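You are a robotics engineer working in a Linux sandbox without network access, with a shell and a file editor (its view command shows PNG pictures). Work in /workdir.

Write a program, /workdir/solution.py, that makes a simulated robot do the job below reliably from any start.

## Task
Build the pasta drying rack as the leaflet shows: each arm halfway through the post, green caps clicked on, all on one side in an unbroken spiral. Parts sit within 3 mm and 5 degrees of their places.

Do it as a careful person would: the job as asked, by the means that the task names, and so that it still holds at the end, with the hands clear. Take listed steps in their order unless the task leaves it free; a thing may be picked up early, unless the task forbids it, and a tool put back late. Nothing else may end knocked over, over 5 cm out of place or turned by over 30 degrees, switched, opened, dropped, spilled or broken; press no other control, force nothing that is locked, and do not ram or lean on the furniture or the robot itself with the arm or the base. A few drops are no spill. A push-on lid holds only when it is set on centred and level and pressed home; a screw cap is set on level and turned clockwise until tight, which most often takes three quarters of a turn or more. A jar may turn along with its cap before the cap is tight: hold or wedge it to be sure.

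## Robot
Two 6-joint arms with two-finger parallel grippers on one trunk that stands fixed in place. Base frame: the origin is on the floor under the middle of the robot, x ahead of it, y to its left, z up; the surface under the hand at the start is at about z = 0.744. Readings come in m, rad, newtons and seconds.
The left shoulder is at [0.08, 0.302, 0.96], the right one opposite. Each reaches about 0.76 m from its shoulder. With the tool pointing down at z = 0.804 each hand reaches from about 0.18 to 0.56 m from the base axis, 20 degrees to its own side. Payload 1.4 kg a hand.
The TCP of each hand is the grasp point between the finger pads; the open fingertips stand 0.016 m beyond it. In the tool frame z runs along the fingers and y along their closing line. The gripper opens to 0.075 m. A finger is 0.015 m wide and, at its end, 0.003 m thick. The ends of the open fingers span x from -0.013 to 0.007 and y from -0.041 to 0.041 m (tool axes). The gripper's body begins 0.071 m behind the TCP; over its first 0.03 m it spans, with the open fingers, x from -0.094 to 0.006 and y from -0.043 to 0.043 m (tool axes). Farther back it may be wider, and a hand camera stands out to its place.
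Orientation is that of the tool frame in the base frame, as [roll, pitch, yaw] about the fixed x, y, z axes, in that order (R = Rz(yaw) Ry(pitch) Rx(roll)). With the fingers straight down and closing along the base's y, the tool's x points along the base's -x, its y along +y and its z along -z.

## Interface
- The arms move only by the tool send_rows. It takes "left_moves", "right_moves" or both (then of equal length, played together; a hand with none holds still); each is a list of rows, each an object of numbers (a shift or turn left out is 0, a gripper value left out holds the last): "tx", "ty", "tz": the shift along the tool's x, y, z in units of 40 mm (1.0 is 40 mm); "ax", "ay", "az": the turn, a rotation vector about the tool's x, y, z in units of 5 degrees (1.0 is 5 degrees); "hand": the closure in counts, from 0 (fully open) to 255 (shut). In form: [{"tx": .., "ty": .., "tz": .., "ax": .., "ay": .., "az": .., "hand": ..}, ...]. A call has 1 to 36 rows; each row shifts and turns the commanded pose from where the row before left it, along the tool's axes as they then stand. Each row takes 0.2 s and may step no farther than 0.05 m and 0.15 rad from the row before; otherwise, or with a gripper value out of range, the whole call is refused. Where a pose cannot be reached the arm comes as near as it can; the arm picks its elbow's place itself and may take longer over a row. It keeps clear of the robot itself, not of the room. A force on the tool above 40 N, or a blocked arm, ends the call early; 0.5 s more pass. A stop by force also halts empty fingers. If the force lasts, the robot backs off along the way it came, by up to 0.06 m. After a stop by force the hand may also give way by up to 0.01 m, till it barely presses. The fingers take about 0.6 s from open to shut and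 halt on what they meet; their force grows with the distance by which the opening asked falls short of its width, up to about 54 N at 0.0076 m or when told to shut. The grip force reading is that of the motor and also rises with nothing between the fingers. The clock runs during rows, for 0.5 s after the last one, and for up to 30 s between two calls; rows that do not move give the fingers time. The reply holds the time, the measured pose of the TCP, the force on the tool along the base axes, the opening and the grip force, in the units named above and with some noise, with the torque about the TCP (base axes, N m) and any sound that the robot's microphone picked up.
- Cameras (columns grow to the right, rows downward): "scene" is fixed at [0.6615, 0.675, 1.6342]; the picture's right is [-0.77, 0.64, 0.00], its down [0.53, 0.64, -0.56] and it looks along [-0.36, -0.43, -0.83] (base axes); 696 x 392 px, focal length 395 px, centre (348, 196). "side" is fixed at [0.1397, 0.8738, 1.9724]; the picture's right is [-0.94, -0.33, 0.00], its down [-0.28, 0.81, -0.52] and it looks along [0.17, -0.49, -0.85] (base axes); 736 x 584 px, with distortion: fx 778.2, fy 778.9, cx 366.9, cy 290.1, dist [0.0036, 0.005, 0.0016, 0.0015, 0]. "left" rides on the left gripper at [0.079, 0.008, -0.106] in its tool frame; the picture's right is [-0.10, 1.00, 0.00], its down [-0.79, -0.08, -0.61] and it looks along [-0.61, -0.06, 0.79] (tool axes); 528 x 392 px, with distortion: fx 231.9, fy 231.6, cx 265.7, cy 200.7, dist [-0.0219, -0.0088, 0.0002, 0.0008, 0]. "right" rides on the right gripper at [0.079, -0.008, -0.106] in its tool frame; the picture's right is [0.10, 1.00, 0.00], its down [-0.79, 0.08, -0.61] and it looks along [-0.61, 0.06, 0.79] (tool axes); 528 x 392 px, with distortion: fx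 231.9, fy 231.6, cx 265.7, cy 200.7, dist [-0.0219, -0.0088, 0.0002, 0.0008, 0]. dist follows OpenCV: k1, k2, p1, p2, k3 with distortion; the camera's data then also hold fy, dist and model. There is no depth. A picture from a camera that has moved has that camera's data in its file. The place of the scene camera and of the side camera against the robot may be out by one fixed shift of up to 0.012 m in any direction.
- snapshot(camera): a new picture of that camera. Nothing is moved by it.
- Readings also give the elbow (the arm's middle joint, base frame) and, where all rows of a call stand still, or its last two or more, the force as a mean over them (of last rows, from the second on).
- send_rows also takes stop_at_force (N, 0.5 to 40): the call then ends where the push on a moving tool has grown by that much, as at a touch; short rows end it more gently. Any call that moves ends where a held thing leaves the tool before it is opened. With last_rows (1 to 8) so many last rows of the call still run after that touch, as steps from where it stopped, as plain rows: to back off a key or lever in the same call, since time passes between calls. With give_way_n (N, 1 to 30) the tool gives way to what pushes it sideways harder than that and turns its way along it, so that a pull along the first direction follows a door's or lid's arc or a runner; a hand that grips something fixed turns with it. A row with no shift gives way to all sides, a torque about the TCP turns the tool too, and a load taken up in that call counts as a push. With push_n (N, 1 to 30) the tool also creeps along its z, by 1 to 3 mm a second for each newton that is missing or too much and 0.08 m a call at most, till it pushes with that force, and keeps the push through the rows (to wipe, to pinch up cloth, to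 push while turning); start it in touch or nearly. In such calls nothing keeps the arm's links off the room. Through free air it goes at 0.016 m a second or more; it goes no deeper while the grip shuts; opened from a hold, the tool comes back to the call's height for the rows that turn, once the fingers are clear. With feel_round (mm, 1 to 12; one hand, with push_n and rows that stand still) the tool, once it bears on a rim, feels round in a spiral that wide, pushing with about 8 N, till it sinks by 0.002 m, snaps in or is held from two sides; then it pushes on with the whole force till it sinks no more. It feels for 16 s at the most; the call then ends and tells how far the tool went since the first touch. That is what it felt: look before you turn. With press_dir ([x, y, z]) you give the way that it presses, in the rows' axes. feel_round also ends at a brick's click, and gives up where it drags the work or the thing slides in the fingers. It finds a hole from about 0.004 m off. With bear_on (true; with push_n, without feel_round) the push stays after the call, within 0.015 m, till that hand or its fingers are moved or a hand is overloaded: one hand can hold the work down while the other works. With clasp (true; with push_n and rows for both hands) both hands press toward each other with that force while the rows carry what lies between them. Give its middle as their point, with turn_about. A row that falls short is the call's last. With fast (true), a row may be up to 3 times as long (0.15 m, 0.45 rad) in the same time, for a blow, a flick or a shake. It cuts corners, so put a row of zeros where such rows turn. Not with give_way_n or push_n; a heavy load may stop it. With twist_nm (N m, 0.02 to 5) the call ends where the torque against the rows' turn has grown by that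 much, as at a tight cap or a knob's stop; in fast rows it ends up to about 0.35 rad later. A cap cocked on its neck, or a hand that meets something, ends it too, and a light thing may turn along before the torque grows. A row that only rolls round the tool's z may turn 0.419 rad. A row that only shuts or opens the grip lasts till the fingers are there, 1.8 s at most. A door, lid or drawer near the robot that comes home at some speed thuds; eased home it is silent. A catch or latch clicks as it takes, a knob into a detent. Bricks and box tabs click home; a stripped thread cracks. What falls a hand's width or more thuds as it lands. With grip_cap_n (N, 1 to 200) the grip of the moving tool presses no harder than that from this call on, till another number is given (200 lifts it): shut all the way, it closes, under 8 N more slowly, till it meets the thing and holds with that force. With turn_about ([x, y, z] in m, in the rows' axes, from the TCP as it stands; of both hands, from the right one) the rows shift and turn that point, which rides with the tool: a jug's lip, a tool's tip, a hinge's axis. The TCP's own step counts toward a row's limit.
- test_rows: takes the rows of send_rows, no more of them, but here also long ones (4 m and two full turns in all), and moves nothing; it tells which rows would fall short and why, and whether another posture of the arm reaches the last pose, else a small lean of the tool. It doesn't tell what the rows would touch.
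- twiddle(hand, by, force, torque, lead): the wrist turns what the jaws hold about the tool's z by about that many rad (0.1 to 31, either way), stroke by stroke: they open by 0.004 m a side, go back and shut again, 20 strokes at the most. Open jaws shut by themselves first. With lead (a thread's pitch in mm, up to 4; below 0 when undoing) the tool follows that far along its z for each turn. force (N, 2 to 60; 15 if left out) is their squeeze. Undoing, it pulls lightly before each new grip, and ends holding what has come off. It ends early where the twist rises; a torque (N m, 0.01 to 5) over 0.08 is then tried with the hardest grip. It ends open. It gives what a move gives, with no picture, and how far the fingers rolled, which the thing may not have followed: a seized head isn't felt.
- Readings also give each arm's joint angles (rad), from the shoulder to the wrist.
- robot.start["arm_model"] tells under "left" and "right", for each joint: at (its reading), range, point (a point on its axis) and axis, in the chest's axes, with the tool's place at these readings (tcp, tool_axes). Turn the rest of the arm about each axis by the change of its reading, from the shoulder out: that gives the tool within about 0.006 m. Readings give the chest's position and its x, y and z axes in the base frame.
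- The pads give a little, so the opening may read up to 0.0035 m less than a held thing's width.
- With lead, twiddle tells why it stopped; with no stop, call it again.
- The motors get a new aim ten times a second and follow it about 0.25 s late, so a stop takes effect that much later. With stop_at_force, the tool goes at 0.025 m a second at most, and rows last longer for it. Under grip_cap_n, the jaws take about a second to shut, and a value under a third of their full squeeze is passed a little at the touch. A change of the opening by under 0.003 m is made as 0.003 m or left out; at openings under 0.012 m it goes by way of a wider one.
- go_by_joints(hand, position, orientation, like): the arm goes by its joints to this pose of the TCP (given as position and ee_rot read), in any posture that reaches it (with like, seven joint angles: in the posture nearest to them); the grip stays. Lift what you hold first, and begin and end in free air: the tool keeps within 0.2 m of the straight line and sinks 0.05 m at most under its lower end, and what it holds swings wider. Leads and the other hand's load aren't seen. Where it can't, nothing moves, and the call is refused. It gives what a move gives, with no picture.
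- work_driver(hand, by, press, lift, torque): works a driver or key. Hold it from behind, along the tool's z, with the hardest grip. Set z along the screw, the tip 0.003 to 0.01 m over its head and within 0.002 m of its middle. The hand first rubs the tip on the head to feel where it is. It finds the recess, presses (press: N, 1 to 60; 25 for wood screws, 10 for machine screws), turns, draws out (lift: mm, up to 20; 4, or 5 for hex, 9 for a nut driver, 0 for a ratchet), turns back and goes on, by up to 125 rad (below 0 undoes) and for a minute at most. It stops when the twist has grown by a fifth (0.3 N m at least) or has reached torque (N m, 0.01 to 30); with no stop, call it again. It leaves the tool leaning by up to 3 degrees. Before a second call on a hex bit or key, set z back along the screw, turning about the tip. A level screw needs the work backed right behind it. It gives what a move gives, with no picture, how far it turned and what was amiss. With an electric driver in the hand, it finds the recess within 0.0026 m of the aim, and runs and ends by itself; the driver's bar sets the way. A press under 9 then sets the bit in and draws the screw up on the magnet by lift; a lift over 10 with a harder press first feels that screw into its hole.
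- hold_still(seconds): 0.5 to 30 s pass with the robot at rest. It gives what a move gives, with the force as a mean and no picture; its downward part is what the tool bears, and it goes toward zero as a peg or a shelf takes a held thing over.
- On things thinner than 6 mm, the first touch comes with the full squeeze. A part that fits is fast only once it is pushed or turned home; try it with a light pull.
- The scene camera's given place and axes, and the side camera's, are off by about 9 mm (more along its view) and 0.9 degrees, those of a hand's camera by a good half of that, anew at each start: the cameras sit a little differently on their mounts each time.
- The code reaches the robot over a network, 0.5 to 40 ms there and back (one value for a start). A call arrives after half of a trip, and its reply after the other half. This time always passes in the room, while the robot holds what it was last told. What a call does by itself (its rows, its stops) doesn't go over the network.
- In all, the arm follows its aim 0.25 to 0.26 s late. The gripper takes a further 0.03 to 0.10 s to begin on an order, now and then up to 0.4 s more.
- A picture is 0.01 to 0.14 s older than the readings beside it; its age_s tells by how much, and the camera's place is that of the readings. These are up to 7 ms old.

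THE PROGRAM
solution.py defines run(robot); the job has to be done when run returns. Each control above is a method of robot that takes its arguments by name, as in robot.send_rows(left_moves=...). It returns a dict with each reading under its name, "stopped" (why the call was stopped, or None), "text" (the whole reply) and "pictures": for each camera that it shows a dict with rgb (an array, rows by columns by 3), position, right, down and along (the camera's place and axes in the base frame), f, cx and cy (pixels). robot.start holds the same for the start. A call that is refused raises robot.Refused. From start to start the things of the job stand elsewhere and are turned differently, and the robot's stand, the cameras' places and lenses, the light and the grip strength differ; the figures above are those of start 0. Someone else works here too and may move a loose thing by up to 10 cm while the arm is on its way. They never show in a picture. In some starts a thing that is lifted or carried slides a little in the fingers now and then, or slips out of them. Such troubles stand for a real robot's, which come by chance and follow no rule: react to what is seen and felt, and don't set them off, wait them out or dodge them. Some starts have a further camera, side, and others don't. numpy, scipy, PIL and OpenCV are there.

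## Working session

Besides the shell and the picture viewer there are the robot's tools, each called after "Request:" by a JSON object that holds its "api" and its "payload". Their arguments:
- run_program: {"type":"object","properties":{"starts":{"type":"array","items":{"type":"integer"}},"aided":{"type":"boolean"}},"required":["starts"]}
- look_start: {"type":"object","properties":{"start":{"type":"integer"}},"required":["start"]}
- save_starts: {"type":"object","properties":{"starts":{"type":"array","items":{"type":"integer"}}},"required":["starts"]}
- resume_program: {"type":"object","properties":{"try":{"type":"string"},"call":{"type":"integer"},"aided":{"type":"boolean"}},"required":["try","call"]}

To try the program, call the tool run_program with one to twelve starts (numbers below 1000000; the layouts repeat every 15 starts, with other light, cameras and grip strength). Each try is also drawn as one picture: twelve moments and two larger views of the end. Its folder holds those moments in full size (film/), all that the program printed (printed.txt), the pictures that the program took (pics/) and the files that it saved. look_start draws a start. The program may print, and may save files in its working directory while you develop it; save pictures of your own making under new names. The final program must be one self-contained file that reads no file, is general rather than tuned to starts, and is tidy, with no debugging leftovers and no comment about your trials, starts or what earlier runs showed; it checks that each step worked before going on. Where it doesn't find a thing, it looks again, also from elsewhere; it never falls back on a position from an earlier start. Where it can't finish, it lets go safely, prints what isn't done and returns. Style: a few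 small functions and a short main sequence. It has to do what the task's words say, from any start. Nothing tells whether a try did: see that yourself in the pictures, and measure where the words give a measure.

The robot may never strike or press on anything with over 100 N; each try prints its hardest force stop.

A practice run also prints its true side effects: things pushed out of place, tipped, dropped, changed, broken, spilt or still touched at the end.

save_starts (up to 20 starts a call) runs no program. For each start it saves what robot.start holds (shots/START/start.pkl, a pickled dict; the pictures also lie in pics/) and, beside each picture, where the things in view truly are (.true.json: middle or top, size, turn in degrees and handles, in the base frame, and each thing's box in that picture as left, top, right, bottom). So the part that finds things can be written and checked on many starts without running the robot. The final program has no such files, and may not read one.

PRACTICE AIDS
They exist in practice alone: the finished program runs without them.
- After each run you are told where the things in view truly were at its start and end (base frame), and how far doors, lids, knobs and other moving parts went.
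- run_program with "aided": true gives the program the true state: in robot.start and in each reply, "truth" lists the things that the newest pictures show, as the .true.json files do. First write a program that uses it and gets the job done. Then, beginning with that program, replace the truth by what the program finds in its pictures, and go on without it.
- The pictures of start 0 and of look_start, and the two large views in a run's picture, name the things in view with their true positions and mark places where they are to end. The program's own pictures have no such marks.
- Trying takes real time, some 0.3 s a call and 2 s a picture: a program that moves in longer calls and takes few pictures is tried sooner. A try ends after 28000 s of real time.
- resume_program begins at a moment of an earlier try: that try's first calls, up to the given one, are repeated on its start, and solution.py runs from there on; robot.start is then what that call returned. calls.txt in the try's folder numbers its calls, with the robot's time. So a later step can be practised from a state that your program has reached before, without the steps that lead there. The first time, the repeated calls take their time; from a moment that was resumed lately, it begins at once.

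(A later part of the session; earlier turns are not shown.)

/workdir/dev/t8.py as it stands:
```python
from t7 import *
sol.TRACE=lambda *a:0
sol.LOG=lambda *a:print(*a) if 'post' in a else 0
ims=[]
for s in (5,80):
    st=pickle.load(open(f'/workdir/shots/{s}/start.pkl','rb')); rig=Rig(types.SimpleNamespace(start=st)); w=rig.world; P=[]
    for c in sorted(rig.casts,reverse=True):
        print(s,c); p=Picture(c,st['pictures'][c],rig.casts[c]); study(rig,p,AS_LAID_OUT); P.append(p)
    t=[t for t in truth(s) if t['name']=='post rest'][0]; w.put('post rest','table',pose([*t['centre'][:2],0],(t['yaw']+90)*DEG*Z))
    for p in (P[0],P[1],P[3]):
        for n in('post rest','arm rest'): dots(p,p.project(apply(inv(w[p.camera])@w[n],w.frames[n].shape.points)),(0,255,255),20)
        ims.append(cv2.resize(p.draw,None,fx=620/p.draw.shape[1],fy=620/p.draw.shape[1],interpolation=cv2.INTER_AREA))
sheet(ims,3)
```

View /workdir/tmp/a.png

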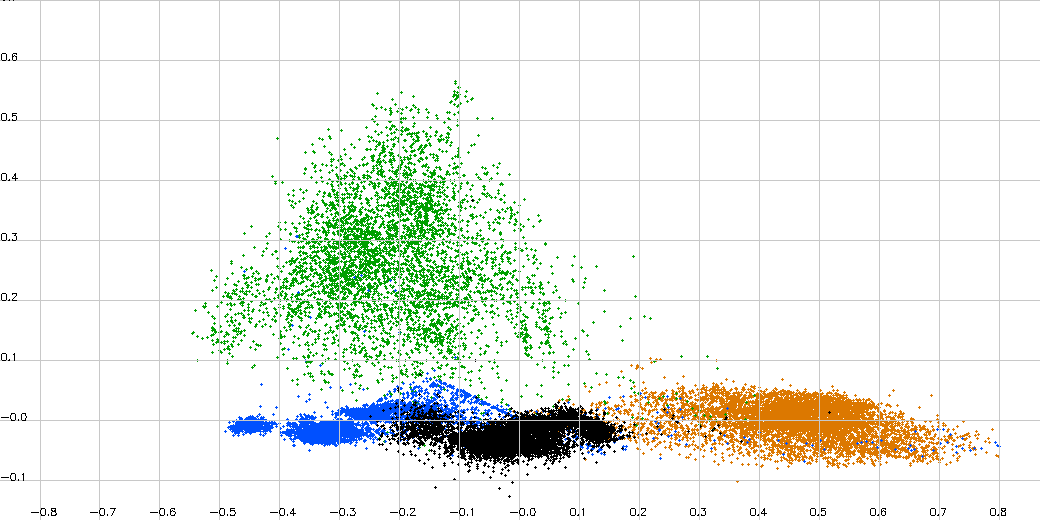

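```bash
cd /workdir/dev; sed -i "s/print(\*a) if 'post' in a else 0/print(*a[2:],end=';') if a[1]=='post' else 0/" t8.py; python3 t8.py
```

```text
5 side
[ 0.62 -0.71] 0.54;[ 0.62 -0.71] 0.64;[ 0.62 -0.71] 0.58;[ 0.62 -0.71] 0.73;[ 0.62 -0.76] 0.76;[ 0.62 -0.76] 0.75;[ 0.62 -0.76] 0.62;[ 0.62 -0.76] 0.58;5 scene
5 right
5 leftTraceback (most recent call last):
  File "/workdir/dev/t8.py", line 9, in <module>
    t=[t for t in truth(s) if t['name']=='post rest'][0]; w.put('post rest','table',pose([*t['centre'][:2],0],(t['yaw']+90)*DEG*Z))
      ~~~~~~~~~~~~~~~~~~~~~~~~~~~~~~~~~~~~~~~~~~~~~~~^^^
IndexError: list index out of range
```

```bash
cd /workdir/dev; sed -i "s/t\['name'\]=='post rest'/t['name']=='drying rack post'/" t8.py; python3 t8.py | tail -4
```

```text
[ 0.68 -0.78] 0.57;[ 0.68 -0.78] 0.51;[ 0.68 -0.78] 0.57;[ 0.68 -0.78] 0.45;[ 0.68 -0.73] 0.59;[ 0.68 -0.73] 0.5;[ 0.68 -0.73] 0.52;[ 0.68 -0.73] 0.45;80 scene
[ 0.66 -0.76] 0.43;[ 0.66 -0.76] 0.34;[ 0.66 -0.76] 0.38;[ 0.66 -0.76] 0.32;[ 0.29 -0.76] 0.44;[ 0.29 -0.76] 0.41;[ 0.29 -0.76] 0.37;[ 0.29 -0.76] 0.38;80 right
[ 0.29 -0.32] 0.37;[ 0.29 -0.32] 0.39;[ 0.29 -0.32] 0.38;[ 0.29 -0.32] 0.38;[ 0.31 -0.76] 0.35;[ 0.31 -0.76] 0.36;[ 0.31 -0.76] 0.36;[ 0.31 -0.76] 0.38;80 left
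[0.31 0.18] 0.35;[0.31 0.18] 0.43;[0.31 0.18] 0.39;[0.31 0.18] 0.41;[0.3  0.25] 0.35;[0.3  0.25] 0.36;[0.3  0.25] 0.36;[0.3  0.25] 0.36;
```

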